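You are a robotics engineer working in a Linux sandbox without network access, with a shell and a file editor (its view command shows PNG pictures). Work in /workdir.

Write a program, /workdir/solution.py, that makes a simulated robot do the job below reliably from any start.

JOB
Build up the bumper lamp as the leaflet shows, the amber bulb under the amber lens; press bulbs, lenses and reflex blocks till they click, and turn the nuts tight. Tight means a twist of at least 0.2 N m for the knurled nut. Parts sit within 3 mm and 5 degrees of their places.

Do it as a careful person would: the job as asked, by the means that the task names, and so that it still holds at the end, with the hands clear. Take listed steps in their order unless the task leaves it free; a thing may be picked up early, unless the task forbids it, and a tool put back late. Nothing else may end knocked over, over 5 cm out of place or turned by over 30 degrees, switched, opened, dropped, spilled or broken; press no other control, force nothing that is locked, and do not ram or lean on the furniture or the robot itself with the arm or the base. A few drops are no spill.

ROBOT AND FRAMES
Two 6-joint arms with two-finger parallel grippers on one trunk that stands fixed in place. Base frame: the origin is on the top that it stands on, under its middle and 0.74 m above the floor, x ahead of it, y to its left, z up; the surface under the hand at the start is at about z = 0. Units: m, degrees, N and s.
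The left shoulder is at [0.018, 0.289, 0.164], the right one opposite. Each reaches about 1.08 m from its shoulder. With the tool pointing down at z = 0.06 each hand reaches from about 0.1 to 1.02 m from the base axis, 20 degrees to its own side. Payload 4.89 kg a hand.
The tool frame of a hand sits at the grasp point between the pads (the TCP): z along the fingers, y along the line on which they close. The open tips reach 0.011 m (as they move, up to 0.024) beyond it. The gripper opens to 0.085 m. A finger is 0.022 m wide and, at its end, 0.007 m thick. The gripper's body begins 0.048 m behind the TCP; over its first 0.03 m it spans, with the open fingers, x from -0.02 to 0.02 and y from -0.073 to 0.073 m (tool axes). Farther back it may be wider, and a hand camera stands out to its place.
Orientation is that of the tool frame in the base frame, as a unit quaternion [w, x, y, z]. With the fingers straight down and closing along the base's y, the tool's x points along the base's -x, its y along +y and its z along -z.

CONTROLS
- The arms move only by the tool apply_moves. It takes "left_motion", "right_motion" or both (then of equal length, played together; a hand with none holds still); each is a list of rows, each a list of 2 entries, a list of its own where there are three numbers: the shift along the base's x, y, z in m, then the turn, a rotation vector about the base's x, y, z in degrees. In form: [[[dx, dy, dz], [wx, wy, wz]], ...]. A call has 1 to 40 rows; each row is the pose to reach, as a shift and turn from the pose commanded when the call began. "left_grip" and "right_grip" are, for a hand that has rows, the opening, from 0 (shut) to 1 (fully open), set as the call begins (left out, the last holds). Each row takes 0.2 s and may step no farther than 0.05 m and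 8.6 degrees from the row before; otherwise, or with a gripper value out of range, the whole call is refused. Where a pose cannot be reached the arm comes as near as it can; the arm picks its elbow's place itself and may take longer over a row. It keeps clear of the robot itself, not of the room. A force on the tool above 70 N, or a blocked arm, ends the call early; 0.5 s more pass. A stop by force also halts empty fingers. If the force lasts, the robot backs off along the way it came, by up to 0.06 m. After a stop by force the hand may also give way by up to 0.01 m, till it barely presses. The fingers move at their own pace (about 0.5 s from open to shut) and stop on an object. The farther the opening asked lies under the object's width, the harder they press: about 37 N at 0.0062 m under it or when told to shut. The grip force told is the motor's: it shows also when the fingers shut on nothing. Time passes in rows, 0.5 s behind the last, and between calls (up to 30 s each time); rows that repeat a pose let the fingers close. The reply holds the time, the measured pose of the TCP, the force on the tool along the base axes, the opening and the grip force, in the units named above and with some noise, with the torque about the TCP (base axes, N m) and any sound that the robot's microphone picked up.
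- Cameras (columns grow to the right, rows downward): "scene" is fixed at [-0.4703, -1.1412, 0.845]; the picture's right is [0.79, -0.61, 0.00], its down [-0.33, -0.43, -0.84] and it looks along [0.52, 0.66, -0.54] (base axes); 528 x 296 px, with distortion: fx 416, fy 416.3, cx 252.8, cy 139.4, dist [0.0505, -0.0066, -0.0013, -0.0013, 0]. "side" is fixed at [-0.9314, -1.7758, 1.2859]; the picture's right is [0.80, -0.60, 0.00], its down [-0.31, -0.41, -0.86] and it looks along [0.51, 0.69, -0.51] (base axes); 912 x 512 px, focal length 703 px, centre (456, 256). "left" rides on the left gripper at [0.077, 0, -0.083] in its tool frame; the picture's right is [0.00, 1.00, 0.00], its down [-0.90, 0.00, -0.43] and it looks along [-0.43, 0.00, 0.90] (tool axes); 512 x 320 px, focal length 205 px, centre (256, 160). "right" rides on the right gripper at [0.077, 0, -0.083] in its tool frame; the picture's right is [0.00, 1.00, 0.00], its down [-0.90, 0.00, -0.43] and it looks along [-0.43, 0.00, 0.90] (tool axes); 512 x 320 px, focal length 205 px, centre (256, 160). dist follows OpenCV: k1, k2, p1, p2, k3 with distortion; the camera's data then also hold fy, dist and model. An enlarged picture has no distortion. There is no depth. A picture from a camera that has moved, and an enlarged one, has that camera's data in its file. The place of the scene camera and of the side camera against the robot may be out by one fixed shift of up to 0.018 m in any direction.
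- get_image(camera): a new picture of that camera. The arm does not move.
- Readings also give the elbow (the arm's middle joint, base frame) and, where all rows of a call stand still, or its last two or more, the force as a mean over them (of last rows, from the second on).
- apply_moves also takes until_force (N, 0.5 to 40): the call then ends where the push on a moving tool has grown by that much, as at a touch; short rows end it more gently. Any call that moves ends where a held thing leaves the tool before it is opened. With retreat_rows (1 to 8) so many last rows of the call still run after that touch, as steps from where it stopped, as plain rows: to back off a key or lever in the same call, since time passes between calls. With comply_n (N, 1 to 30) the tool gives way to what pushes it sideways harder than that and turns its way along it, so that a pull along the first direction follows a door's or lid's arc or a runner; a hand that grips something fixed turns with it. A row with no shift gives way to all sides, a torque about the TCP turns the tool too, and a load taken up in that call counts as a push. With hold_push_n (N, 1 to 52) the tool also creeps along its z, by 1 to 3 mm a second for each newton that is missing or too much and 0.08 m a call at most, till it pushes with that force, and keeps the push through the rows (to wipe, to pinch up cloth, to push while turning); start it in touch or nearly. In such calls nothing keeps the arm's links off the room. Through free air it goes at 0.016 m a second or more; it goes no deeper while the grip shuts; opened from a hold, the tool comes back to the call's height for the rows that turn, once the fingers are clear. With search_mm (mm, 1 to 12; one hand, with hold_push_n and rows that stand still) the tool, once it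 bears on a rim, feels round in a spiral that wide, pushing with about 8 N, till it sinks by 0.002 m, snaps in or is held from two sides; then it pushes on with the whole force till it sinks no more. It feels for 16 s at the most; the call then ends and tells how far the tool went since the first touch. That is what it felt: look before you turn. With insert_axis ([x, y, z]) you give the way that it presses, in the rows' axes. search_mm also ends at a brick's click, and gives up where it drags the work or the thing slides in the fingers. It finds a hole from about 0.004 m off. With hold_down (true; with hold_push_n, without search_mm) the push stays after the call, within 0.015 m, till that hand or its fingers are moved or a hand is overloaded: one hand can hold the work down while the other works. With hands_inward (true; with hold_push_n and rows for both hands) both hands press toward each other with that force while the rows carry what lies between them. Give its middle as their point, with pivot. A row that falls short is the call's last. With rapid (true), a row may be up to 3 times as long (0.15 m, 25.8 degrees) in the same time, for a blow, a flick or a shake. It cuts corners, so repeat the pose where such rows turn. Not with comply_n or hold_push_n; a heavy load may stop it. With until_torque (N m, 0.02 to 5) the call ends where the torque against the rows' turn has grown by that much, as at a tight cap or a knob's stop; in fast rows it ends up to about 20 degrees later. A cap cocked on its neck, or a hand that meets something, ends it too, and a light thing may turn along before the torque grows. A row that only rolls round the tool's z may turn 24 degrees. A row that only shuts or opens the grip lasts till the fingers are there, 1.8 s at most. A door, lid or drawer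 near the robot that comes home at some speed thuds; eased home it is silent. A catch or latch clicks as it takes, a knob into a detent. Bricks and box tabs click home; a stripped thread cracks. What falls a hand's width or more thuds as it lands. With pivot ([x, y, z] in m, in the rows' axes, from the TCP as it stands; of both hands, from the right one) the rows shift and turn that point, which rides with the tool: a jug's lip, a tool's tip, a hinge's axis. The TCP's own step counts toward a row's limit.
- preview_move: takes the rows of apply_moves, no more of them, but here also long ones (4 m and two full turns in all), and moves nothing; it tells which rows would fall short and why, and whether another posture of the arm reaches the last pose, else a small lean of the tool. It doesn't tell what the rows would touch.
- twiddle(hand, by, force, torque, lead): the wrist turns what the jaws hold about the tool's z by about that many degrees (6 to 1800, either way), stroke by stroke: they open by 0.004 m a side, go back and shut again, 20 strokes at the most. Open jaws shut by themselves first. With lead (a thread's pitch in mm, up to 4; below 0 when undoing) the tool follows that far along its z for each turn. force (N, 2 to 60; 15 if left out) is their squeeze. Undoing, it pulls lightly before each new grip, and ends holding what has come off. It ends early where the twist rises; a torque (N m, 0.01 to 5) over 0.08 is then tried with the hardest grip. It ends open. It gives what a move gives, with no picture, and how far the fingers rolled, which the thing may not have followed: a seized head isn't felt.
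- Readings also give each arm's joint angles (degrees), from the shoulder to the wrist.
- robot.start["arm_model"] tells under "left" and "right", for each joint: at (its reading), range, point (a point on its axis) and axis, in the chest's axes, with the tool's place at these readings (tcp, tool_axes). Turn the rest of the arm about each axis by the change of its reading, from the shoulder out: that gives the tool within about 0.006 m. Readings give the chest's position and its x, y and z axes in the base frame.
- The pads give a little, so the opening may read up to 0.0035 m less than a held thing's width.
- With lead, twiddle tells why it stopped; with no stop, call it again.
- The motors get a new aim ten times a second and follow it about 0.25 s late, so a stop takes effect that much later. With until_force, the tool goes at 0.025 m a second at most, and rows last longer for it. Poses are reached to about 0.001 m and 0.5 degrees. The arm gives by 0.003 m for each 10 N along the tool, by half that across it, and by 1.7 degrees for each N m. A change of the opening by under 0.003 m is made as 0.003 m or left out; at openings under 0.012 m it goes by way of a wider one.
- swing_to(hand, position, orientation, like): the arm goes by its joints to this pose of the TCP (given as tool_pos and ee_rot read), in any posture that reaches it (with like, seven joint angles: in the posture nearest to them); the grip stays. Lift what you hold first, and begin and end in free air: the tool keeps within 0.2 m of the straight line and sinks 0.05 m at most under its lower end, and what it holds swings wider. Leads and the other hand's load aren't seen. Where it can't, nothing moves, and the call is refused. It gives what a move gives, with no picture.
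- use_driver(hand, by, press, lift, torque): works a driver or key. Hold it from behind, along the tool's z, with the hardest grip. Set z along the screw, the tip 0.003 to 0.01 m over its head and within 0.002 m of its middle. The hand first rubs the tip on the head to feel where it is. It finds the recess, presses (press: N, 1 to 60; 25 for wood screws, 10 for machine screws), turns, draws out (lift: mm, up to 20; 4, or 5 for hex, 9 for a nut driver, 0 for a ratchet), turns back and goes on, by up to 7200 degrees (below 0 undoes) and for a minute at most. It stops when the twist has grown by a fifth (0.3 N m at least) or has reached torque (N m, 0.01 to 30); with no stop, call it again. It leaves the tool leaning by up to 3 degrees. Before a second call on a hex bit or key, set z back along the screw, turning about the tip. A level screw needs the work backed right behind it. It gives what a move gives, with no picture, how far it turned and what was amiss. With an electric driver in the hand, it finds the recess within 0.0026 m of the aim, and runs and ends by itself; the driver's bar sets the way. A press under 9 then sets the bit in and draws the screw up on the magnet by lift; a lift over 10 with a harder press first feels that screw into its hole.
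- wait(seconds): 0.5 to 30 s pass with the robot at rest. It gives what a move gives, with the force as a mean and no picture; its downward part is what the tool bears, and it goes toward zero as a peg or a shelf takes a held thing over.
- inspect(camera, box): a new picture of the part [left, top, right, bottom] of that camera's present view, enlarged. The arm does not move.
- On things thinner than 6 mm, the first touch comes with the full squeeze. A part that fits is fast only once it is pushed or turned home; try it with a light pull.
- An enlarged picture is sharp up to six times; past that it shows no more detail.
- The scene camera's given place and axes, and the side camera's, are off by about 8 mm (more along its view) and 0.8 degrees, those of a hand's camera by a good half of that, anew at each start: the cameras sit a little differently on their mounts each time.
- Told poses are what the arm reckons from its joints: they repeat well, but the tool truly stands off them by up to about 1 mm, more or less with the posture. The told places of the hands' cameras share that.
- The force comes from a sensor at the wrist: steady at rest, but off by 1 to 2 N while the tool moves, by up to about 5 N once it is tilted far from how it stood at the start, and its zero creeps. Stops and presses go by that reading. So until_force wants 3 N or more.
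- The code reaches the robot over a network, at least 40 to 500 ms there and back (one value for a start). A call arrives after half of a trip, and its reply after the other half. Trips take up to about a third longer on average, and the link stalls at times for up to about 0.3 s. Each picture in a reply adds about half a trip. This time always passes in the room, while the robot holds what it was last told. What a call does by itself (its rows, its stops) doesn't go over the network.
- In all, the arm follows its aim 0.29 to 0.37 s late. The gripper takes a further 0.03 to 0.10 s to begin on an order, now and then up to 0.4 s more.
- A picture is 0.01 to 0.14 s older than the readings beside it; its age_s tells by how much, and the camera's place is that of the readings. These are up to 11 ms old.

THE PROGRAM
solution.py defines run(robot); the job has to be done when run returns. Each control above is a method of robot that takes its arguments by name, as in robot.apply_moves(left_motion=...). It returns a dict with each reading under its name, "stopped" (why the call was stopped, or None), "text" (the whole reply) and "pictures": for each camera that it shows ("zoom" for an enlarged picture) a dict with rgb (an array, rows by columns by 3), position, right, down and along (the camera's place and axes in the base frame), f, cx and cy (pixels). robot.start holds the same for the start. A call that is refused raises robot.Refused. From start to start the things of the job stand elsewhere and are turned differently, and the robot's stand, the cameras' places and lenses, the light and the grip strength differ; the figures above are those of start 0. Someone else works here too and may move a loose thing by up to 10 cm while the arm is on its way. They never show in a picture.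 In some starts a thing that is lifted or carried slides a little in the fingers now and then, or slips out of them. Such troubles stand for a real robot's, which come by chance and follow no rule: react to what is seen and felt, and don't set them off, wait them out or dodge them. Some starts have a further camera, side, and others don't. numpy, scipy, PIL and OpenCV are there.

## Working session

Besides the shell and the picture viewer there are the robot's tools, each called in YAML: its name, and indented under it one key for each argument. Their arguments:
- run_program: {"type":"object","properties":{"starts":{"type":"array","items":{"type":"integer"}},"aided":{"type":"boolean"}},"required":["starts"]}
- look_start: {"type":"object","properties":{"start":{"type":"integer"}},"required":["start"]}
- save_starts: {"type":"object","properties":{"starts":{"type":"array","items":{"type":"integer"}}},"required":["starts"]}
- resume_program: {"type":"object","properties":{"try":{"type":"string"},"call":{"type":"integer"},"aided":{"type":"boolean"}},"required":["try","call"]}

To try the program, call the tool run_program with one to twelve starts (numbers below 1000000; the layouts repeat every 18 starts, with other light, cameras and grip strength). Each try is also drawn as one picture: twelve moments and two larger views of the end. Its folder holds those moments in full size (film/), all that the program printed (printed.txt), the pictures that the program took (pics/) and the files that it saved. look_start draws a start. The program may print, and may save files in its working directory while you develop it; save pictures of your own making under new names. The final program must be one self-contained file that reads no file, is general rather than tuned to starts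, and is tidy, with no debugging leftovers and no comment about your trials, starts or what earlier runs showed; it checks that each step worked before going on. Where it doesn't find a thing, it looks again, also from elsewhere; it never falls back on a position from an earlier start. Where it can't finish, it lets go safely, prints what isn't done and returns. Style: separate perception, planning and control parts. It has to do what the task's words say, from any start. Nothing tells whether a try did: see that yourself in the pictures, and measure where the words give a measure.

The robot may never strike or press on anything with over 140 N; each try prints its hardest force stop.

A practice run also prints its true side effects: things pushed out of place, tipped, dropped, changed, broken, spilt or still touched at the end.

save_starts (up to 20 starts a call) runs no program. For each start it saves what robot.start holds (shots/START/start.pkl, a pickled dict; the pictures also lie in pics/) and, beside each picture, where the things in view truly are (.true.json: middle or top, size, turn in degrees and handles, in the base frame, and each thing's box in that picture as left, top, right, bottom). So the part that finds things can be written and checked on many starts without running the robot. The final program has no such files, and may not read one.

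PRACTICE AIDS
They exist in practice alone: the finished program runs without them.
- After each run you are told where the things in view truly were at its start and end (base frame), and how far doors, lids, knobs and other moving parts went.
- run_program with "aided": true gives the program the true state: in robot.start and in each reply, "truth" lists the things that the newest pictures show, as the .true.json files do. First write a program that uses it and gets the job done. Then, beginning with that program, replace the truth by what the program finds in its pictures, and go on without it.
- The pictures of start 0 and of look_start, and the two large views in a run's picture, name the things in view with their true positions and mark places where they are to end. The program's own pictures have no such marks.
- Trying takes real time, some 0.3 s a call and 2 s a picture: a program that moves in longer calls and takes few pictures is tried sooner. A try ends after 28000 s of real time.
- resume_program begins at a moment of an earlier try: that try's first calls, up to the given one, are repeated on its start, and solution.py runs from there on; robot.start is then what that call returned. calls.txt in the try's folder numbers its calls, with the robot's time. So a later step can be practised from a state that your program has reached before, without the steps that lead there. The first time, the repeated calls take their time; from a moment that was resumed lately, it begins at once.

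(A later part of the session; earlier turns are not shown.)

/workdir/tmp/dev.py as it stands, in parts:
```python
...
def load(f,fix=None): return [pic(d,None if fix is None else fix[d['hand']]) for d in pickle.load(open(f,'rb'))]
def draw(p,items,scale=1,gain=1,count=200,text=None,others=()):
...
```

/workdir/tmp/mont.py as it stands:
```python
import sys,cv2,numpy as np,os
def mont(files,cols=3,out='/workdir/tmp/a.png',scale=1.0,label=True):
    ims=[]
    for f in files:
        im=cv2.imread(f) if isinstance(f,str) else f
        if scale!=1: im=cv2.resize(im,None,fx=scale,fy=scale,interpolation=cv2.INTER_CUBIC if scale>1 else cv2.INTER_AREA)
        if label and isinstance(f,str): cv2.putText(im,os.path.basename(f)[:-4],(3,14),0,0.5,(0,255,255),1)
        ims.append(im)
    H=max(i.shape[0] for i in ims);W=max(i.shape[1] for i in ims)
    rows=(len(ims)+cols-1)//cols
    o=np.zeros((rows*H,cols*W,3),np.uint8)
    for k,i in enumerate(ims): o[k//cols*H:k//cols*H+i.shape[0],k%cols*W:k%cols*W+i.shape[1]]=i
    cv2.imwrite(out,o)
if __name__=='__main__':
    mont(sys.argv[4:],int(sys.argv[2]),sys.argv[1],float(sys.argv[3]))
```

```bash
cd /workdir; for r in 627 628 631; do grep -h "DROP\|ADD nut" runs/040_start$r/log.txt | cut -c1-170 | sed -n 3,9p; echo; done; cat > tmp/t62.py <<'E'
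from dev import *
ims=[]
for r in ('627','628','631'):
    ps=load('/workdir/runs/040_start%s/kept.pkl'%r)
    sel=[p for p in ps if p.name=='spot'][-3:]
    ims+=[draw(p,[],text=r+' '+p.hand+' '+str(p.extra['call'])) for p in sel]
mont(ims,3)
E
cd tmp; python3 t62.py
```

```text
 987 #555 DROP nut 17 17 [248.0 -399.9 90.8 -0.1 0.4 -90.4]
1002 #568 ADD nut [148.6 -400.9 7.6 -0.0 -0.0 0.8] [1.138e-05 -0.0003369 1] (knurled nut [-1.389 0.08079 -0.4216] 29 0)
1077 #594 DROP nut 18 18 [247.9 -400.6 90.9 0.2 0.1 149.7]
1145 #625 ADD nut [141.1 -507.5 13.2 -126.6 7.9 127.2] [-0.9984 0.05684 0.003028] (knurled nut [0.09933 0.5222 1.248] 86 90)
1253 #647 ADD nut [149.8 -400.8 7.7 -0.0 -0.0 2.4] [0.0005682 -0.0007367 1] (knurled nut [-0.1948 0.2475 -0.3343] 29 0)
1331 #666 ADD nut [149.6 -400.5 7.7 -0.0 -0.0 1.5] [0.0006914 -0.0006632 1] (knurled nut [-0.4488 0.5239 -0.3308] 29 0)
1350 #678 ADD nut [149.8 -400.7 7.7 -0.0 -0.0 1.2] [0.0006146 -0.0006062 1] (knurled nut [-0.2102 0.3145 -0.3465] 29 0)

 854 #415 DROP nut 17 17 [250.6 -100.7 91.8 0.0 -0.6 -119.8]
 858 #420 ADD nut [251.7 -100.8 56.2 -0.1 0.1 90.1] [-0.001993 0.0004305 1] (knurled nut [1.74 -0.8212 1.196] -56 0)
 973 #436 DROP nut 19 19 [248.8 199.2 90.9 -0.3 0.2 -119.6]
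 979 #444 ADD nut [149.2 258.7 7.5 -0.0 0.0 1.5] [-0.0001616 -0.0001062 1] (knurled nut [1.161 -1.305 -0.4867] 0 0)
 992 #452 DROP nut 31 31 [249.3 199.4 90.8 0.2 0.1 120.2]
1043 #478 ADD nut [58.7 61.1 13.2 -90.3 49.0 84.4] [-0.9946 -0.1041 -0.003311] (knurled nut [1.669 -0.8732 1.224] 27 90)
1113 #510 ADD nut [57.2 61.6 13.1 48.8 80.2 -49.3] [-1 -0.006125 0.0001791] (knurled nut [0.201 -0.4249 1.085] 27 90)

 805 #462 DROP nut 24 26 [248.0 -2.1 128.2 -0.1 -0.1 -173.8]
 858 #489 ADD nut [135.9 -369.8 12.9 -0.7 90.0 -0.1] [-1 -0.009243 -5.874e-06] (knurled nut [0.8547 1.172 0.931] 91 90)
 872 #496 DROP nut 16 16 [250.2 1.3 91.6 0.0 0.0 120.0]
 875 #501 ADD nut [250.0 1.2 55.2 0.2 -0.0 89.8] [0.001896 0.001519 1] (knurled nut [-0.005697 1.196 0.2093] 156 0)
1052 #541 ADD nut [135.4 -370.3 13.4 -1.0 89.9 0.2] [-1 -0.009018 0.00139] (knurled nut [0.4285 0.6595 1.398] 91 90)
1106 #563 ADD nut [135.4 -370.4 13.3 125.3 -2.5 -125.1] [-0.9984 0.05598 -0.001577] (knurled nut [0.4375 0.6065 1.31] 91 90)
1157 #581 ADD nut [135.5 -370.4 13.4 1.3 90.0 2.6] [-0.9991 0.0434 0.0004686] (knurled nut [0.494 0.6319 1.398] 91 90)
```

View /workdir/tmp/a.png

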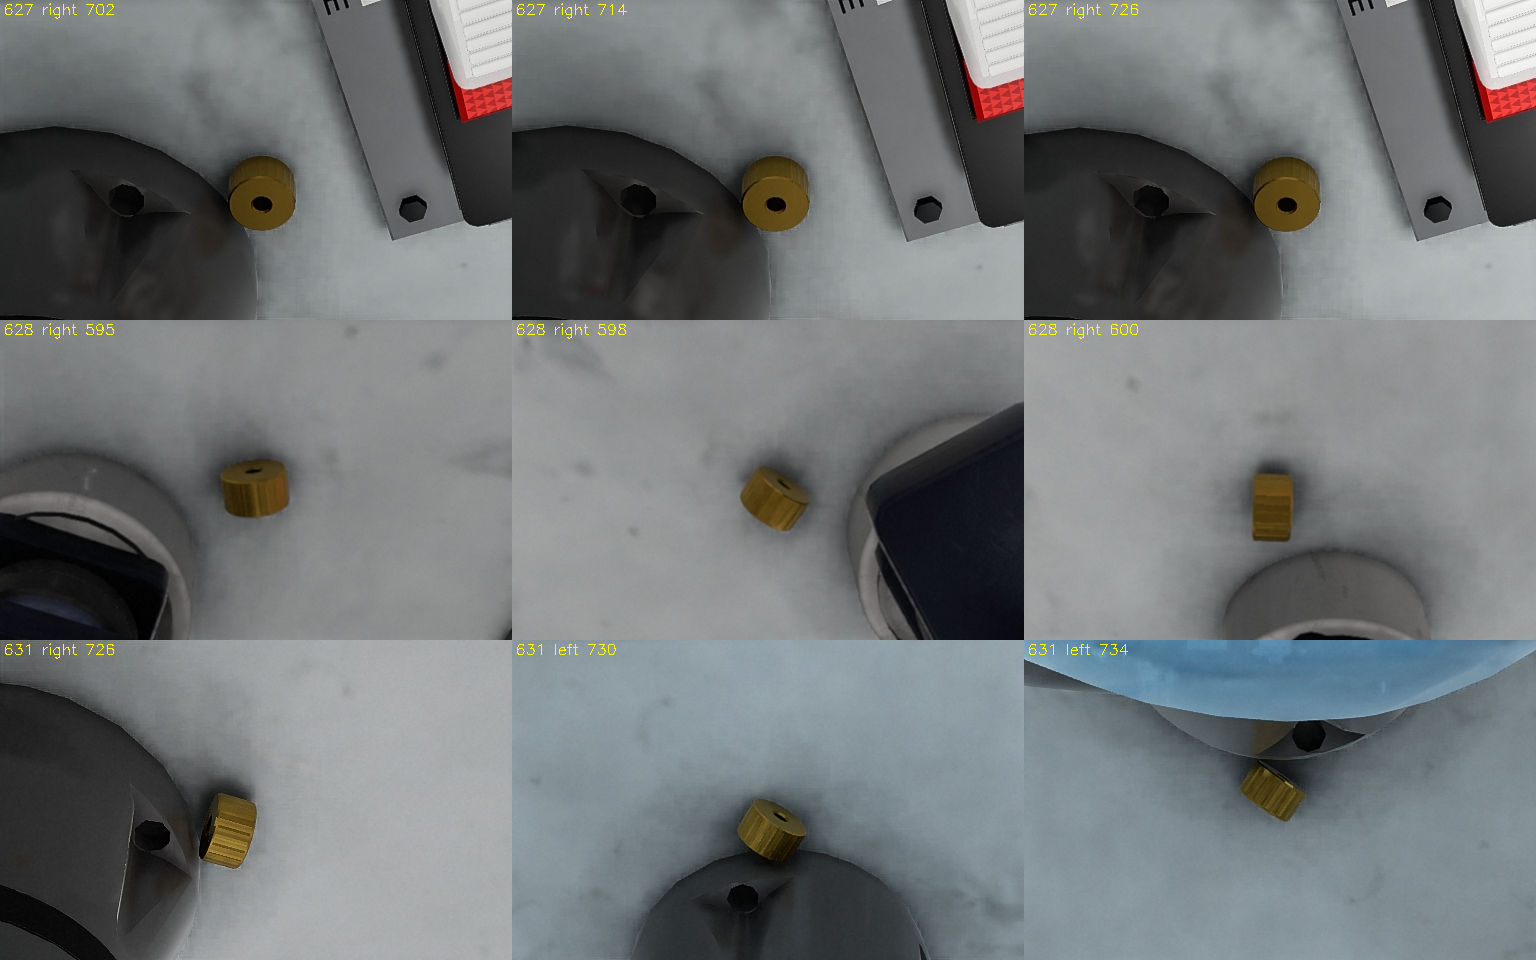

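```bash
cd /workdir; cp -r src src_040; ls; wc -l src/*.py; cat build.py
```

```text
build.py
exp
lib.py
pics
runs
shots
solution.py
src
src_020
src_022
src_023
src_025
src_026
src_027
src_028
src_029
src_033
src_034
src_035
src_038
src_040
start0
tmp
   190 src/00_head.py
   262 src/10_shape.py
    57 src/15_hand.py
   137 src/20_picture.py
   155 src/25_edges.py
   390 src/30_find.py
    82 src/40_kin.py
   120 src/45_space.py
    67 src/50_world.py
   276 src/55_grasp.py
   155 src/60_control.py
   104 src/65_rig.py
   311 src/70_scout.py
   280 src/80_work.py
    77 src/90_job.py
  2663 total
import sys,glob,re
# usage: build.py lib | final | [extra files...]   (extra files are appended; they may redefine run)
txt=''.join(open(f).read() for f in sorted(glob.glob('/workdir/src/*.py')))
open('/workdir/lib.py','w').write(txt)
clean=''.join(l for l in txt.splitlines(True) if not re.match(r'\s*(note|keep)\(',l))
compile(clean,'final.py','exec'); open('/workdir/tmp/final.py','w').write(clean)
if sys.argv[1:]==['lib']: sys.exit()
if sys.argv[1:]==['final']: txt=clean
else:
    for f in sys.argv[1:]: txt+='\n\n'+open(f).read()
compile(txt,'solution.py','exec'); open('/workdir/solution.py','w').write(txt)
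```

```bash
cd /workdir; cat src/45_space.py src/55_grasp.py
```

```text
FREE_GAP = 0.012


class Space:
    """Where one arm may go while the other stands still."""

    def __init__(self, chain, other_chain, other_joints, boxes, barred):
        self.chain, self.boxes, self.barred = chain, list(boxes), barred
        starts, ends, radii = other_chain.rods(other_joints)
        hand = hand_rods(other_chain.tool(other_joints)[0])
        self.rods = (np.r_[starts[0], hand[0], MAST_RODS[0]], np.r_[ends[0], hand[1], MAST_RODS[1]],
                     np.r_[radii + 0.02, hand[2] + 0.03, MAST_RODS[2] + 0.008])

    def gaps(self, joints, balls):
        """For rows of joint angles: the least room to things, and the least room to the robot."""
        joints = np.atleast_2d(joints)
        tools = self.chain.tool(joints)
        hand = np.einsum("nij,bj->nbi", tools[:, :3, :3], balls[:, :3]) + tools[:, None, :3, 3]
        starts, ends, radii = self.chain.rods(joints)
        counts = (0, 0, 3, 8, 3, 8, 4, 3, 3)
        link = np.repeat(np.arange(len(counts)), counts)
        t = np.concatenate([np.linspace(0, 1, n) for n in counts])[:, None]
        points = np.concatenate([hand, starts[:, link] * (1 - t) + ends[:, link] * t], axis=1)
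        size = np.r_[balls[:, 3], radii[link]]
        padded = size + np.r_[np.zeros(len(balls)), np.full(len(link), 0.012)]

        lowest = points[..., 2] - padded
        things = lowest.min(axis=1)
        for box in self.boxes:
            reach = np.abs(box[0][:3, :3]) @ box[1]
            near = lowest < box[0][2, 3] + reach[2] + 0.04
            for axis in (0, 1):
                near &= np.abs(points[..., axis] - box[0][axis, 3]) < reach[axis] + padded + 0.04
            rows, cols = np.nonzero(near)
            np.minimum.at(things, rows, box_distance(points[rows, cols], box) - padded[cols])

        robot = (rod_distance(points, *self.rods).min(axis=2) - size).min(axis=1)
        far_end = np.r_[np.ones(len(balls), bool), link >= 7]
        own = rod_distance(points[:, far_end], starts[:, :4], ends[:, :4], radii[:4]).min(axis=2)
        fore = rod_distance(hand, starts[:, 5:6], ends[:, 5:6], radii[5:6])[..., 0] - balls[:, 3]
        own = np.minimum((own - size[far_end]).min(axis=1), fore.min(axis=1))
        return things, np.minimum(robot, own - 0.026)

    def room(self, tools, balls):
        """Like gaps, for tool poses; far below zero where the arm cannot reach them."""
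        joints = self.chain.joints(tools, spare=4.0)
        fine = ~np.isnan(joints[:, 0])
        for posture in self.barred:
            fine &= ~np.all(np.abs(joints - posture) < [2, 2, 2, 2, 2, 50], axis=1)
        things, robot = np.full((2, len(joints)), -1.0)
        if fine.any():
            things[fine], robot[fine] = self.gaps(joints[fine], balls)
        return things, robot

    def route(self, start, goal, balls, trail):
        """Joint angles to pass on a free way from start to goal, or None. The arm came to the start by the trail."""
        things, robot = self.gaps([start, goal], balls)
        need = np.minimum(FREE_GAP, things - 0.002), np.minimum(0.01, robot - 0.003)
        ends = self.chain.tool([start, goal])[:, :3, 3]

        def free(a, b):
            way = joint_line(a, b)
            for some in (way[3::6], way):
                away = np.linalg.norm(self.chain.tool(some)[:, None, :3, 3] - ends, axis=2)
                for gap, least, full in zip(self.gaps(some, balls), need, (FREE_GAP, 0.01)):
                    if np.any(gap < np.minimum(full, (least + 0.1 * away).min(axis=1))):
                        return False
            return True

        def above(joints, height):
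            return self.chain.joints(raised(self.chain.tool(joints)[0], height))[0]

        if free(start, goal):
            return [start, goal]
        for up, down in sorted(itertools.product((0, 0.04, 0.09, 0.16), repeat=2), key=sum)[1:]:
            way = [start, above(start, up), above(goal, down), goal]
            if not np.isnan(way).any() and all(free(a, b) for a, b in zip(way, way[1:])):
                return way
        ways_back = [[start]]
        for joints in trail[:-12:-1]:
            if self.gaps(joint_line(ways_back[-1][-1], joints), balls)[0].min() < min(0.003, need[0][0]):
                break
            ways_back.append(ways_back[-1] + [joints])
        return self._searched_route([ways_back, [[goal]]], free)

    def _searched_route(self, trees, free):
        """Grows a tree of free moves from each end until the two meet."""
        chance, waists = np.random.default_rng(0), [tree[0][0][0] for tree in trees]
        low = np.maximum(self.chain.low + 5, [min(waists) - 25, -35, 50, 30, 45, -170])
        high = np.minimum(self.chain.high - 5, [max(waists) + 25, 45, 145, 150, 135, 170])

        def nearest(tree, joints):
            return min(tree, key=lambda way: np.sum(np.abs(way[-1] - joints) * [3, 3, 3, 1, 1, 0.3]))

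        for k in range(900):
            way = nearest(trees[k % 2], sample := chance.uniform(low, high))
            joints = way[-1] + (sample - way[-1]) * chance.uniform(0.3, 1, 6) * chance.uniform(0.2, 1)
            if self.chain.tool(joints)[0, 2, 2] > -0.4 or not free(way[-1], joints):
                continue
            trees[k % 2].append(way + [joints])
            rest = nearest(trees[1 - k % 2], joints)
            if free(joints, rest[-1]):
                way = way + [joints] + rest[::-1]
                return shortened(way if k % 2 == 0 else way[::-1], free)
        return None


def joint_line(a, b):
    """Joint angles in small steps from a to b."""
    return np.linspace(a, b, int(np.max(np.abs(b - a) / [1.2, 1.2, 1.5, 3, 3, 5])) + 4)


def shortened(way, free):
    out, here = [way[0]], 0
    while here < len(way) - 1:
        here = next(k for k in range(len(way) - 1, here, -1) if k == here + 1 or free(way[here], way[k]))
        out.append(way[here])
    return out


# ======================================================================================
# Planning: grasps, and setting a part down on the way to take it anew
# ======================================================================================

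FINGER_PLAY, TIGHT_PLAY, HOVER, SAG = 0.006, 0.003, 0.05, 0.012
LAST_GAP = 0.008  # so far above the bench a part may be let go where the hand can get no lower
SLANTS = [quarter + slant for quarter in (0, 90, 180, 270) for slant in (0, 20, 35, 40, 45, 50, 55, 70)]


@dataclass(eq=False)
class Grasp:
    """The tool's pose in the part's frame, the width between the pads, and how poor the hold is."""
    tool: np.ndarray
    width: float
    cost: float = 0.0
    play: float = FINGER_PLAY

    @property
    def opening(self):
        return min(FULL_OPENING, self.width + 2 * self.play)

    def can_seat(self, kind):
        """Whether the hand stands over the part well enough to put it in, or to turn it."""
        return kind in BULBS or angle_between(self.tool[:3, 2], -Z) < (6 if kind is NUT else 16)


@dataclass(eq=False)
class Seat:
    """A place in the housing, x along it in millimetres, and the kind of part that goes there."""
    kind: Kind
    x: float

    def place(self, housing):
        return self.poses(housing)[0][:3, 3]

    def poses(self, housing):
        """The part's poses when it is home; they differ by the part's symmetry."""
        home = housing @ shift(self.x * MM, 0, FITTINGS[self.kind].height * MM)
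        return [home @ turn(Z, yaw) for yaw in range(0, 360, 30 if self.kind is NUT else 180)]

    def goals(self, housing):
        """Where the hand may let go of the part, each pose with its cost."""
        return [(raised(home, short * MM), 0.3 * k) for home in self.poses(housing)
                for k, short in enumerate(FITTINGS[self.kind].let_go)]


@dataclass
class Leg:
    """One carry: an arm takes the part by a grasp to a place, which is its seat or a spot on the bench."""
    arm: "Arm"
    grasp: Grasp
    place: np.ndarray
    final: bool
    cost: float


def withdrawn(tools, distance):
    """Tool poses moved off a part: as nearly upwards as the pads' faces allow."""
    closing, out = tools[..., :3, 1], np.array(tools)
    out[..., :3, 3] += distance * unit(Z - closing * closing[..., 2:])
    return out


def both_ways(tips, approach, closing, width, cost=0.0):
    """The two grasps that bring the fingertips' middle to a point."""
    return [Grasp(pose(np.c_[np.cross(y, approach), y, approach], tips - fingertip(width) * approach), width, cost)
            for y in (closing, -closing)]


def bulb_grasps(thing):
    """By the glass, with the pads upright as the bulb lies and the fingers leaning towards its dome."""
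    up, grasps = upper_side(thing.pose), []
    for slant in (-55, -45, -35, -20, 0, 20, 35, 40, 45, 50, 55, 60, 70, 90):
        sin, cos = np.sin(np.radians(slant)), np.cos(np.radians(slant))
        tips = np.clip(PAD_HALF_WIDTH * abs(sin) - 0.0082, -0.006, 0.001) * up
        grasps += both_ways(tips + (0.0075 - 0.003 * sin) * Z, -sin * Z - cos * up, np.cross(Z, up), 0.02)
        grasps += both_ways(tips, sin * np.cross(Z, up) - cos * up, Z, 0.042, 5)
    return grasps


def nut_grasps(thing):
    grasps = []
    for across in ring(1, 0, 12) if abs(thing.pose[2, 2]) > 0.96 else [upper_side(thing.pose)]:
        for slant in (0, 20, 40, 45, 50, 90):
            sin, cos = np.sin(np.radians(slant)), np.cos(np.radians(slant))
            tips = (PAD_HALF_WIDTH * sin - 0.004) * cos * Z
            grasps += both_ways(tips, sin * -across - cos * Z, np.cross(Z, across), 0.0255, slant / 40)
    return grasps


def bezel_grasps():
    """Across the frame or else by one rail; so far from the middle that the camera sees the window's end."""
    across = [both_ways(np.array([x, 0, -0.003]), -Z, Y, 0.058, (x / 0.04) ** 2) for x in (0.035, 0.06, 0.09)]
    rails = [both_ways(np.array([0.035, y, -0.003]), -Z, Y, 0.0065, 3) for y in (-0.0257, 0.0257)]
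    outward = [grasp for pair in across + rails for grasp in pair if grasp.tool[0, 0] > 0]
    return outward + [Grasp(turn(Z, 180) @ grasp.tool, grasp.width, grasp.cost) for grasp in outward]


def grasps_for(thing):
    kind = thing.kind
    if kind in BULBS:
        return bulb_grasps(thing)
    if kind is NUT:
        return nut_grasps(thing)
    if kind is BEZEL:
        return bezel_grasps()
    grasps = []
    for closing, width in zip(np.eye(3), 2 * kind.half):
        for slant in SLANTS:
            approach = turn(closing, slant)[:3, :3] @ np.roll(closing, 1)
            grasps += both_ways(np.zeros(3), approach, closing, width, 0.3 * bool(slant % 90))
    if kind is REFLECTOR:
        grasps += both_ways(-0.0015 * Z, -Z, Y, 0.035, -0.3)
    if kind is BLOCK:
        grasps += [grasp for x in (-0.005, 0.005) for grasp in both_ways(x * X + 0.001 * Z, -Z, Y, 0.0432)]
    return grasps


def tight_grasps(thing):
    """Shallower and off-centre grasps with little play, for a part that lies close to other things."""
    size = np.median(thing.kind.half)
    offsets = [(0, 0), (0, 0.35)] + [(side, back) for side in (-0.45, 0.45) for back in (0, 0.35)]
    return [Grasp(grasp.tool @ shift(side * size, 0, -back * size), grasp.width, grasp.cost + 3 + abs(side) + 2 * back,
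                  TIGHT_PLAY)
            for grasp in grasps_for(thing) if (thing.pose @ grasp.tool)[2, 2] < -0.45 for side, back in offsets]


def load_balls(kind, grasp):
    """Balls in the tool frame that make up a held part, also for when it slides down between the pads."""
    radius, points = 0.003, []
    for at, half in kind.boxes:
        ticks = [np.linspace(radius - h, h - radius, int(2 * h / 0.02) + 2) for h in half]
        points.append(carry(inverse(grasp.tool) @ at, list(itertools.product(*ticks))))
    points = np.concatenate(points)
    return np.pad(np.r_[points, points + SAG * Z], ((0, 0), (0, 1)), constant_values=radius)


def as_set_down(thing, grasp):
    """The thing, turned so as to tell which side will be up on the bench: of an upright bulb, that of the hand."""
    upright_bulb = thing.kind in BULBS and thing.pose[2, 2] > 0.9
    return Thing(thing.kind, DOWN @ inverse(grasp.tool)) if upright_bulb else thing


def low_camera(tools):
    """The cost of taking a part with the camera on the hand's low side, from where it judges poorly."""
    return 3 * np.clip(-tools[..., 2, 0], 0, 1)


class Planner:
    """Finds the cheapest chains of carries that bring a part to its seat."""

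    EXTRA_CARRY, DEAR_CARRY = 8.0, 14.0

    def __init__(self, rig):
        self.rig, self.world = rig, rig.world

    def costs(self, thing, places, grasps, least=0.004, brush=0.0):
        """How awkward each (arm, place, grasp) is; infinite where it cannot be done.

        The arm keeps the least room to the robot. At a high cost, the hand may brush things by that much.
        """
        tools = np.array(places)[:, None] @ [grasp.tool for grasp in grasps]
        openings = np.array([grasp.opening for grasp in grasps])
        lean, tip = np.degrees(np.arccos(np.clip(-tools[..., 2, 2], -1, 1))), np.abs(tools[..., 2, 1])
        own = (lean / 45) ** 2 + 10 * tip ** 2 + [grasp.cost for grasp in grasps]
        costs = np.tile(np.where((lean < 62) & (tip < 0.75), own, np.inf), (2, 1, 1))
        for arm, table in zip(self.rig.arms, costs):
            space = self.rig.space(arm, [thing])
            for opening, height in itertools.product(np.unique(openings), (0.003, HOVER)):
                balls = hand_balls(opening)
                balls[balls[:, 3] > 0.005, 3] += 0.003
                chosen = np.isfinite(table) & (openings == opening)
                things, robot = space.room(withdrawn(tools[chosen], height), balls)
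                cramp = 20 * np.exp(-things / 0.002) + 30 * (things < 0) + 4 * np.exp(-robot / 0.005)
                table[chosen] += np.where((things > -brush * (height < HOVER)) & (robot > least), cramp, np.inf)
            table += 1.5 * np.linalg.norm(tools[..., :2, 3] - arm.chain.base[:2], axis=-1) ** 2
        return costs

    def blindness(self):
        """For each arm, the cost of working at the housing, which cannot be done without a camera."""
        return np.array([[0.0 if arm.sees else np.inf] for arm in self.rig.arms])

    def spots(self, thing, count):
        """Roomy places on the bench: towards the housing, between the arms, and beside the part."""
        grid = MAP_POINTS[::5, ::5].reshape(-1, 3) + 0.005 * Z
        grid = grid[box_distance(grid, self.world.bench()) < -0.06]
        boxes = self.world.boxes([thing]) + [(shift(spot), np.full(3, 0.035)) for spot in self.world.unclear]
        room = np.min([box_distance(grid, box) for box in boxes], axis=0)
        room -= np.hypot(*thing.kind.half[:2])
        feet = np.min([np.linalg.norm(grid[:, :2] - arm.chain.base[:2], axis=1) for arm in self.rig.arms], axis=0)
        feet = np.minimum(feet, np.linalg.norm(grid[:, :2], axis=1) + 0.1)
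        merit = np.where(room > 0.015, 8 * np.minimum(room, 0.07) + 3 * np.minimum(feet, 0.3), -np.inf)
        housing, between = self.world.housing.at, np.array([0.3, 0, 0])
        spots = []
        for anchor in ((thing.at + housing) / 2, between, thing.at, between, housing)[:count]:
            if np.isfinite(merit.max()):
                spots.append(grid[np.argmax(merit - 1.5 * np.linalg.norm(grid - anchor, axis=1))] * [1, 1, 0])
                merit[np.linalg.norm(grid - spots[-1], axis=1) < 0.1] = -np.inf
        return spots

    def stops(self, thing, grasp, count, any_face=False):
        """Poses in which the part can be left on the bench."""
        kind, rests = thing.kind, [laid_flat(thing.kind, as_set_down(thing, grasp).pose)]
        if kind not in BULBS and rests[0][2, 2] < 0.9:
            rests.append(shift(kind.half[2] * Z))
        if kind not in BULBS and (any_face or thing.pose[2, 2] < -0.5 or np.abs(thing.pose[2, :3]).max() < 0.9):
            rests += [rest @ turn(Z, flip) for rest in kind.rests[1:3] for flip in (0, 180)]
        return [shift(spot) @ turn(Z, yaw) @ rest
                for spot in self.spots(thing, count) for rest in rests for yaw in range(0, 360, 30)]

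    def leg_to_bench(self, arm, thing, grasp):
        """The easiest carry that gets a held part out of the hand."""
        stops = self.stops(thing, grasp, 5, any_face=True)
        lifted = [raised(stop, LAST_GAP / 2) for stop in stops]
        costs = self.costs(thing, lifted, [grasp])[self.rig.arms.index(arm), :, 0] if stops else [np.inf]
        if np.isinf(min(costs)):
            raise NoWay(f"there is no room for the {thing.kind.name}")
        return Leg(arm, grasp, stops[np.argmin(costs)], False, min(costs))

    def fits_there(self, arm, thing, place, grasp):
        return np.isfinite(self.costs(thing, [place], [grasp])[self.rig.arms.index(arm)]).all()

    def top_touches(self, thing):
        """(arm, tool pose) for the ways to put shut fingertips on a part in its seat, the best first."""
        top = thing.kind.half[2] * Z
        grasps = [grasp for closing in ring(1, 0, 8)[:4] for grasp in both_ways(top, -Z, closing, 0.0)]
        costs = self.costs(thing, [thing.pose], grasps)[:, 0]
        costs += self.blindness() + [[2.0 * (arm is not self.rig.working)] for arm in self.rig.arms]
        return [(self.rig.arms[a], thing.pose @ grasps[g].tool)
                for a, g in sorted(zip(*np.nonzero(np.isfinite(costs))), key=lambda index: costs[index])]

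    def best_leg(self, thing, seat, held=None, by_bench=False):
        """The first carry of the best way to the seat, or None. held is the arm and the grasp that hold the part."""
        if held:
            first = np.array([[0.0 if arm is held[0] else np.inf] for arm in self.rig.arms])
            return self._best_leg(thing, seat, [held[1]], first, by_bench)
        legs = []
        for grasps, brush in ((grasps_for(thing), 0.0), (tight_grasps(thing), 0.003)):
            if grasps and all(leg.cost > 3 * self.EXTRA_CARRY for leg in legs):
                first = self.costs(thing, [thing.pose], grasps, -0.025, brush)[:, 0]
                first += low_camera(thing.pose @ [grasp.tool for grasp in grasps])
                chosen = np.argsort(first.min(axis=0))[:min(200, np.isfinite(first).any(axis=0).sum())]
                starts = [grasps[g] for g in chosen]
                if starts and (leg := self._best_leg(thing, seat, starts, first[:, chosen], by_bench)):
                    legs.append(leg)
        return min(legs, key=lambda leg: leg.cost, default=None)

    def _best_leg(self, thing, seat, starts, first, by_bench):
        """first holds the cost for each arm of having the part in each of the starting grasps."""
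        places, extra = map(list, zip(*seat.goals(self.world.housing.pose)))
        seat_count = len(places)

        def seating(grasps):
            costs = self.costs(thing, places[:seat_count], grasps) + (self.blindness() + extra)[..., None]
            return costs + [0 if grasp.can_seat(thing.kind) else np.inf for grasp in grasps]

        totals = direct = first[:, None] + seating(starts) + (np.inf if by_bench else 0)
        for count, enough in ((2, self.DEAR_CARRY), (5, np.inf)):
            if totals.min() < enough or not (stops := self.stops(thing, starts[0], count)):
                break
            grasps = grasps_for(as_set_down(thing, starts[0]))
            there, final = self.costs(thing, stops, grasps), seating(grasps).min(axis=1, keepdims=True)
            taking = there + low_camera(np.array(stops)[:, None] @ [grasp.tool for grasp in grasps])
            detour = np.linalg.norm(np.array(stops)[:, :3, 3] - thing.at, axis=1) + self.EXTRA_CARRY
            onward = final
            for _ in range(3):
                rest = (taking + onward).min(axis=(0, 2)) + detour
                onward = np.minimum(final, (there + rest[:, None]).min(axis=1, keepdims=True))
            places = places[:seat_count] + stops
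            totals = np.concatenate([direct, first[:, None] + self.costs(thing, stops, starts) + rest[:, None]], axis=1)
        if np.isinf(totals.min()):
            return None
        a, p, g = np.unravel_index(np.argmin(totals), totals.shape)
        return Leg(self.rig.arms[a], starts[g], places[p], p < seat_count, totals.min())
```

```bash
cd /workdir; cat src/00_head.py src/40_kin.py src/50_world.py; cat tmp/st.py tmp/t61.py
```

```text
"""Builds up the bumper lamp: reflectors, bulbs, lenses, reflex blocks, bezel and nuts.

The hands' cameras are calibrated on the housing, and each part is found by fitting the edges of
its model to their pictures. A part that lies wrongly for its seat is set down and taken anew. It
is measured between the pads, lowered by feel, and then pressed till it clicks or turned till tight.
A part that is not where it was thought to be is looked for.

The file runs from geometry and models through perception, planning and control to the job itself.
Lengths are in metres, angles in degrees, poses are 4 x 4 matrices.
"""
import copy
import dataclasses
import functools
import itertools
from dataclasses import dataclass, field

import cv2
import numpy as np
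from scipy import ndimage
from scipy.optimize import least_squares
from scipy.spatial import ConvexHull
from scipy.spatial.transform import Rotation

MM = 0.001
HANDS = ("left", "right")
X, Y, Z = np.eye(3)


class Trouble(Exception):
    """A step did not work out; the text says what was seen or felt."""


class NoWay(Trouble):
    """A move was given up before it began."""


class Stuck(Trouble):
    """A part would not go into its seat from the grasp in which it is held."""


class Lost(Trouble):
    """A part has to be looked for."""

    def __init__(self, thing, text):
        super().__init__(f"the {thing.kind.name} {text}")
        self.thing = thing


# ======================================================================================
# Geometry
# ======================================================================================

def pose(rot=None, at=(0, 0, 0)):
    out = np.eye(4)
    if rot is not None:
        out[:3, :3] = rot
    out[:3, 3] = at
    return out


def shift(*vector):
    return pose(at=np.ravel(vector))


def turn(axis, degrees):
    return pose(Rotation.from_rotvec(np.asarray(axis, float) * degrees, degrees=True).as_matrix())


def raised(p, height):
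    return shift(0, 0, height) @ p


def inverse(p):
    return pose(p[:3, :3].T, -p[:3, :3].T @ p[:3, 3])


def carry(p, points):
    """Points given in the frame p, expressed in its parent frame."""
    return np.asarray(points) @ p[:3, :3].T + p[:3, 3]


def unit(v):
    return v / np.maximum(np.linalg.norm(v, axis=-1, keepdims=True), 1e-12)


def rotvec(rot):
    return Rotation.from_matrix(rot).as_rotvec(degrees=True)


def from_step(step):
    """The pose of a step: three shifts, then a rotation vector."""
    return pose(Rotation.from_rotvec(step[3:], degrees=True).as_matrix(), step[:3])


def nudge(p, step):
    """The pose p shifted along, and turned on the spot about, its parent's axes."""
    return pose(from_step(step)[:3, :3] @ p[:3, :3], p[:3, 3] + step[:3])


def step_between(a, b):
    """The step by which nudge takes a to b."""
    return np.r_[b[:3, 3] - a[:3, 3], rotvec(b[:3, :3] @ a[:3, :3].T)]


def gap_between(a, b):
    """How far apart two poses are: (metres, degrees)."""
    step = step_between(a, b)
    return np.linalg.norm(step[:3]), np.linalg.norm(step[3:])


def line_of_poses(a, b, stride, swing):
    """Evenly spaced poses from a (left out) to b."""
    far, angle = gap_between(a, b)
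    count = max(1, int(np.ceil(max(far / stride, angle / swing))))
    step = step_between(a, b)
    return [nudge(a, step * k / count) for k in range(1, count + 1)]


def angle_between(u, v):
    return np.degrees(np.arccos(np.clip(unit(u) @ unit(v), -1, 1)))


def corners(half, centre=(0, 0, 0)):
    return np.array(list(itertools.product((-1, 1), repeat=3))) * np.asarray(half) + centre


def ring(radius, z, count=32):
    a = np.arange(count) * 2 * np.pi / count
    return np.c_[radius * np.cos(a), radius * np.sin(a), np.full(count, z)]


def rectangle(half_x, half_y, z, centre=(0, 0)):
    return np.array([[centre[0] + i * half_x, centre[1] + j * half_y, z]
                     for i, j in ((1, 1), (-1, 1), (-1, -1), (1, -1))], float)


def rounded(half_x, half_y, radius, z):
    arc = ring(radius, z, 16) @ turn(Z, 11.25)[:3, :3].T
    radius *= np.cos(np.radians(11.25))
    return arc + np.sign(arc) * [half_x - radius, half_y - radius, 0]


def level_grid(reach, stride):
    """Level shifts within a circle, nearest first."""
    steps = np.arange(-round(reach / stride), round(reach / stride) + 1) * stride
    grid = np.array([[x, y, 0] for x in steps for y in steps if np.hypot(x, y) <= reach + stride / 2])
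    return grid[np.argsort(np.linalg.norm(grid, axis=1), kind="stable")]


def ball_grid(reach, stride):
    """Shifts within a ball, nearest first."""
    level = level_grid(reach, stride)
    grid = np.concatenate([level + z * Z for z in np.unique(level[:, 0])])
    far = np.linalg.norm(grid, axis=1)
    return grid[np.argsort(far, kind="stable")][:np.sum(far <= reach + stride / 4)]


def rod_distance(points, starts, ends, radii):
    """Distances (..., point, rod) from points (..., point, 3) to rods (..., rod, 3)."""
    along = (ends - starts)[..., None, :, :]
    offset = points[..., :, None, :] - starts[..., None, :, :]
    t = np.clip(np.sum(offset * along, -1) / np.sum(along * along, -1), 0, 1)
    return np.linalg.norm(offset - t[..., None] * along, axis=-1) - radii


def box_distance(points, box):
    """Signed distances from points to a box given as (pose, half sizes)."""
    beyond = np.abs((points - box[0][:3, 3]) @ box[0][:3, :3]) - box[1]
    return np.linalg.norm(np.maximum(beyond, 0), axis=-1) + np.minimum(beyond.max(axis=-1), 0)


def behind_solids(points, eye, solids, slack):
    """Which points are hidden from the eye by convex solids that are shrunk by slack."""
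    hidden = np.zeros(len(points), bool)
    for planes in solids:
        slope = (eye - points) @ planes[:, :3].T
        slope[np.abs(slope) < 1e-12] = 1e-12
        cross = -(points @ planes[:, :3].T + planes[:, 3] + slack) / slope
        enter = np.where(slope < 0, cross, 0).max(axis=1).clip(0)
        leave = np.where(slope > 0, cross, 1).min(axis=1).clip(None, 1)
        hidden |= enter < leave
    return hidden


DOWN = pose(np.diag([-1.0, 1.0, -1.0]))


def tool_at(at, yaw=0.0, lean=0.0):
    """A tool pose: fingers down, the wrist leaning away from the camera's side by lean."""
    return shift(at) @ turn(Z, yaw) @ turn(Y, lean) @ DOWN


# ======================================================================================
# Planning: the arms and what is in their way
# ======================================================================================

class Chain:
    """Kinematics of one arm. The right arm is the mirror image of the left one."""

    SHOULDER_SIDE, ELBOW_SIDE, WRIST_SIDE = 0.138, 0.007, 0.134
    UPPER, FORE, WRIST, TOOL = 0.425, 0.392, 0.1, 0.242

    def __init__(self, model, chest):
        self.base = np.add(model["point"][0], chest)
        self.mirror = np.array([1.0, np.sign(self.base[1]), 1.0])
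        self.low, self.high = np.delete(np.array(model["range"]), 2, axis=0).T

    def _frames(self, joints):
        q = np.radians(np.atleast_2d(joints)).T[:, :, None]
        ahead = np.cos(q[0]) * X - np.sin(q[0]) * Y
        side = np.sin(q[0]) * X + np.cos(q[0]) * Y
        elbow = self.UPPER * (ahead * np.sin(q[1]) + Z * np.cos(q[1]))
        wrist = elbow + self.FORE * (ahead * np.sin(q[1] + q[2]) + Z * np.cos(q[1] + q[2]))
        pitch = q[1] + q[2] - q[3]
        link = ahead * np.cos(pitch) - Z * np.sin(pitch)
        z = -(Z * np.cos(pitch) + ahead * np.sin(pitch)) * np.sin(q[4]) - side * np.cos(q[4])
        x = -link * np.cos(q[5]) + np.cross(z, link) * np.sin(q[5])
        centre = wrist - self.WRIST_SIDE * side + self.WRIST * link
        return side, elbow, wrist, link, centre, x, z

    def tool(self, joints):
        """Tool poses for rows of six joint angles."""
        *_, centre, x, z = self._frames(joints)
        out = np.tile(np.eye(4), (len(x), 1, 1))
        out[:, :3, 0], out[:, :3, 2] = x * self.mirror, z * self.mirror
        out[:, :3, 1] = np.cross(out[:, :3, 2], out[:, :3, 0])
        out[:, :3, 3] = (centre + self.TOOL * z) * self.mirror + self.base
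        return out

    def joints(self, tools, spare=1.5):
        """Joint angles (elbow up, wrist not flipped) for tool poses; NaN where they are not that far within range."""
        tools = np.reshape(tools, (-1, 4, 4))
        x, z = tools[:, :3, 0] * self.mirror, tools[:, :3, 2] * self.mirror
        centre = (tools[:, :3, 3] - self.base) * self.mirror - self.TOOL * z

        def dot(a, b):
            return np.sum(a * b, axis=1)

        with np.errstate(invalid="ignore"):
            out = np.sqrt(centre[:, 0] ** 2 + centre[:, 1] ** 2 - self.WRIST_SIDE ** 2)
            q1 = -np.arctan2(centre[:, 1], centre[:, 0]) - np.arctan2(self.WRIST_SIDE, out)
            ahead = np.cos(q1)[:, None] * X - np.sin(q1)[:, None] * Y
            side = np.sin(q1)[:, None] * X + np.cos(q1)[:, None] * Y
            q5 = np.arccos(-dot(z, side))
            pitch = np.arctan2(-dot(z, ahead), -z[:, 2])
            link = ahead * np.cos(pitch)[:, None] - Z * np.sin(pitch)[:, None]
            q6 = np.arctan2(dot(x, np.cross(z, link)), -dot(x, link))
            u, v = out - self.WRIST * np.cos(pitch), centre[:, 2] + self.WRIST * np.sin(pitch)
            q3 = np.arccos((u * u + v * v - self.UPPER ** 2 - self.FORE ** 2) / (2 * self.UPPER * self.FORE))
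            q2 = np.arctan2(u, v) - np.arctan2(self.FORE * np.sin(q3), self.UPPER + self.FORE * np.cos(q3))
            q = np.degrees(np.c_[q1, q2, q3, q2 + q3 - pitch, q5, q6])
            fine = np.all((q > self.low + spare) & (q < self.high - spare), axis=1)
            fine &= (q[:, 2] > 14 + spare) & (np.abs(q[:, 4] - 90) < 74 - spare) & (out > 0.04 + 0.0025 * spare)
        q[~fine] = np.nan
        return q

    def rods(self, joints):
        """The arm's links as rods with round ends: (starts, ends, radii), from the foot out."""
        side, elbow, wrist, link, centre, _, z = self._frames(joints)
        hub, bend = np.zeros_like(side), wrist - self.WRIST_SIDE * side
        rods = [(hub - 0.15 * Z, hub - 0.14 * Z, 0.078),
                (hub - 0.12 * Z, hub + 0.025 * Z, 0.064),
                (hub, hub - 0.16 * side, 0.064),
                (hub - self.SHOULDER_SIDE * side, elbow - self.SHOULDER_SIDE * side, 0.056),
                (elbow - 0.02 * side, elbow - 0.16 * side, 0.062),
                (elbow - self.ELBOW_SIDE * side, wrist - self.ELBOW_SIDE * side, 0.044),
                (wrist + 0.015 * side, bend, 0.044),
                (bend - 0.02 * link, centre, 0.044),
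                (centre - 0.02 * z, centre + 0.08 * z, 0.044)]
        starts, ends, radii = zip(*rods)
        return (np.stack(starts, 1) * self.mirror + self.base,
                np.stack(ends, 1) * self.mirror + self.base, np.array(radii))


# ======================================================================================
# Planning: what is known of the work station
# ======================================================================================

class World:
    """What is known of the work station."""

    def __init__(self):
        self.things = []
        self.housing, self.bay_colours = None, []
        self.unclear = []  # places where something seems to lie that was not recognised
        self.first_pictures, self.first_things = [], []  # how it all looked and lay before the work began
        self.unexplored = [(shift(0.62, 0, 0.135), np.array([0.24, 1.2, 0.135])),
                           (shift(0.3, 0, 0), np.array([0.5, 1.2, 0.06]))]

    def bench(self):
        """The bench top as a box; the housing is bolted to its middle."""
        if self.housing is None:
            return shift(0.3, 0, 0), np.array([0.32, 0.55, 0.1])
        return self.housing.pose @ shift(0, -0.075, 0), np.array([0.79, 0.385, 0.1])

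    def over_housing(self):
        return self.housing.pose, np.array([0.19, 0.05, 0.15])

    def walls(self):
        """The wall behind the bench and the tall stock along it."""
        wall = shift(0.66, 0, 0) @ turn(Z, 90) if self.housing is None else self.housing.pose @ shift(0, -0.46, 0)
        return [(wall @ shift(0, -0.1, 0), np.array([1.2, 0.1, 0.62])), (wall, np.array([1.2, 0.082, 0.21]))]

    def low_stock(self):
        """The strip along the wall in which the parts box stands."""
        return self.housing.pose @ shift(0, -0.4, 0), np.array([1.2, 0.085, 0.11])

    def in_stock(self, point):
        strips = self.walls() + [self.low_stock()] * (not self.loose(PARTS_BOX))
        return min(box_distance(point, box) for box in strips) < 0.01

    def boxes(self, without=()):
        """Everything to keep clear of."""
        return self.walls() + self.unexplored + [box for thing in self.others(*without) for box in thing.boxes()]

    def others(self, *things):
        return [thing for thing in self.things if thing not in things]

    def loose(self, kind):
        return [thing for thing in self.things if thing.kind is kind and not thing.fitted]

    def small_kinds(self):
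        """The kinds of small parts that may still lie about."""
        return [kind for kind in KIT if kind is not BEZEL and (self.loose(kind) or kind in self.missing())]

    def add(self, thing):
        """Notes a part that was found. If it is one too many of its kind, the least sure of them is given up;
        but where all are fairly sure, one that lay near there has moved."""
        alike = self.loose(thing.kind)
        too_many = thing.kind not in self.missing()
        self.things.append(thing)
        if too_many:
            weakest = min(alike + [thing], key=lambda one: one.likeness)
            nearest = min(alike, key=lambda old: np.linalg.norm(old.at - thing.at))
            moved = weakest.likeness > 0.6 and np.linalg.norm(nearest.at - thing.at) < 0.16
            self.things.remove(nearest if moved else weakest)

    def missing(self):
        return [kind for kind, count in KIT.items() if sum(thing.kind is kind for thing in self.things) < count]
from dev import *
import os
os.chdir('/workdir/tmp')
src=open('/workdir/exp/common.py').read()
exec(src,lib.__dict__)
from lib import *
class R:
    Refused=Exception
    start={}
def state(run,call=None):
    d=glob.glob('/workdir/runs/%s*'%run)[0]
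    fs=sorted(glob.glob(d+'/state_*.pkl'),key=lambda f:int(f.split('_')[-1][:-4]))
    f=fs[-1] if call is None else d+'/state_%d.pkl'%call
    return lib.load_state(R(),f)
from st import *
lib.note=lambda *a:None
for run,calls,x in (('039_start620',(681,686),-150),('039_start623',(518,523),-150),('039_start624',(544,549),150)):
    ps=load('/workdir/runs/%s/kept.pkl'%run)
    sel=[p for p in ps if p.name=='spot' and calls[0]<=p.extra['call']<=calls[-1]]
    rig=state(run); w=rig.world
    known=[Thing(lib.KINDS[n],a) for n,a in sel[0].extra['known']]
    r=recognise_fallen(sel,sel[0].extra['spot'],NUT,known,w.bench()); print(run,r and (r.likeness,r.seen,to_step(r.thing.pose)*U))
    for p in sel:
        f=settled_fit(NUT,r.thing.pose,[p],known); print('   ',f.merit,step_between(r.thing.pose,f.pose)*U)
    w.things=[t for t in w.things if t.kind is not NUT or t.fitted]+[r.thing]
    leg=Planner(rig).best_leg(r.thing,Seat(NUT,x)); print(leg and (leg.arm.hand,leg.final,leg.cost,leg.grasp.play,to_step(r.thing.pose@leg.grasp.tool)*U,to_step(leg.place)*U))
    s=[p for p in ps if p.name=='seated' and p.extra['kind']=='nut']
    print('seated',[round(fit_edges(NUT_TOP,p.extra['start'],[p],[0.0015, 0.0015, 0.002, 3, 3, 3],3*MM,[Thing(lib.KINDS[n],a) for n,a in p.extra['known']]).score,2) for p in s])
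ps=load('/workdir/runs/039_start620/kept.pkl')
for p in ps:
    if p.name=='held' and 460<=p.extra['call']<=490:
        f=held_fit(BLOCK,p.extra['start'],p); print(p.extra['call'],f.score,step_between(p.extra['start'],f.pose)*U)
```

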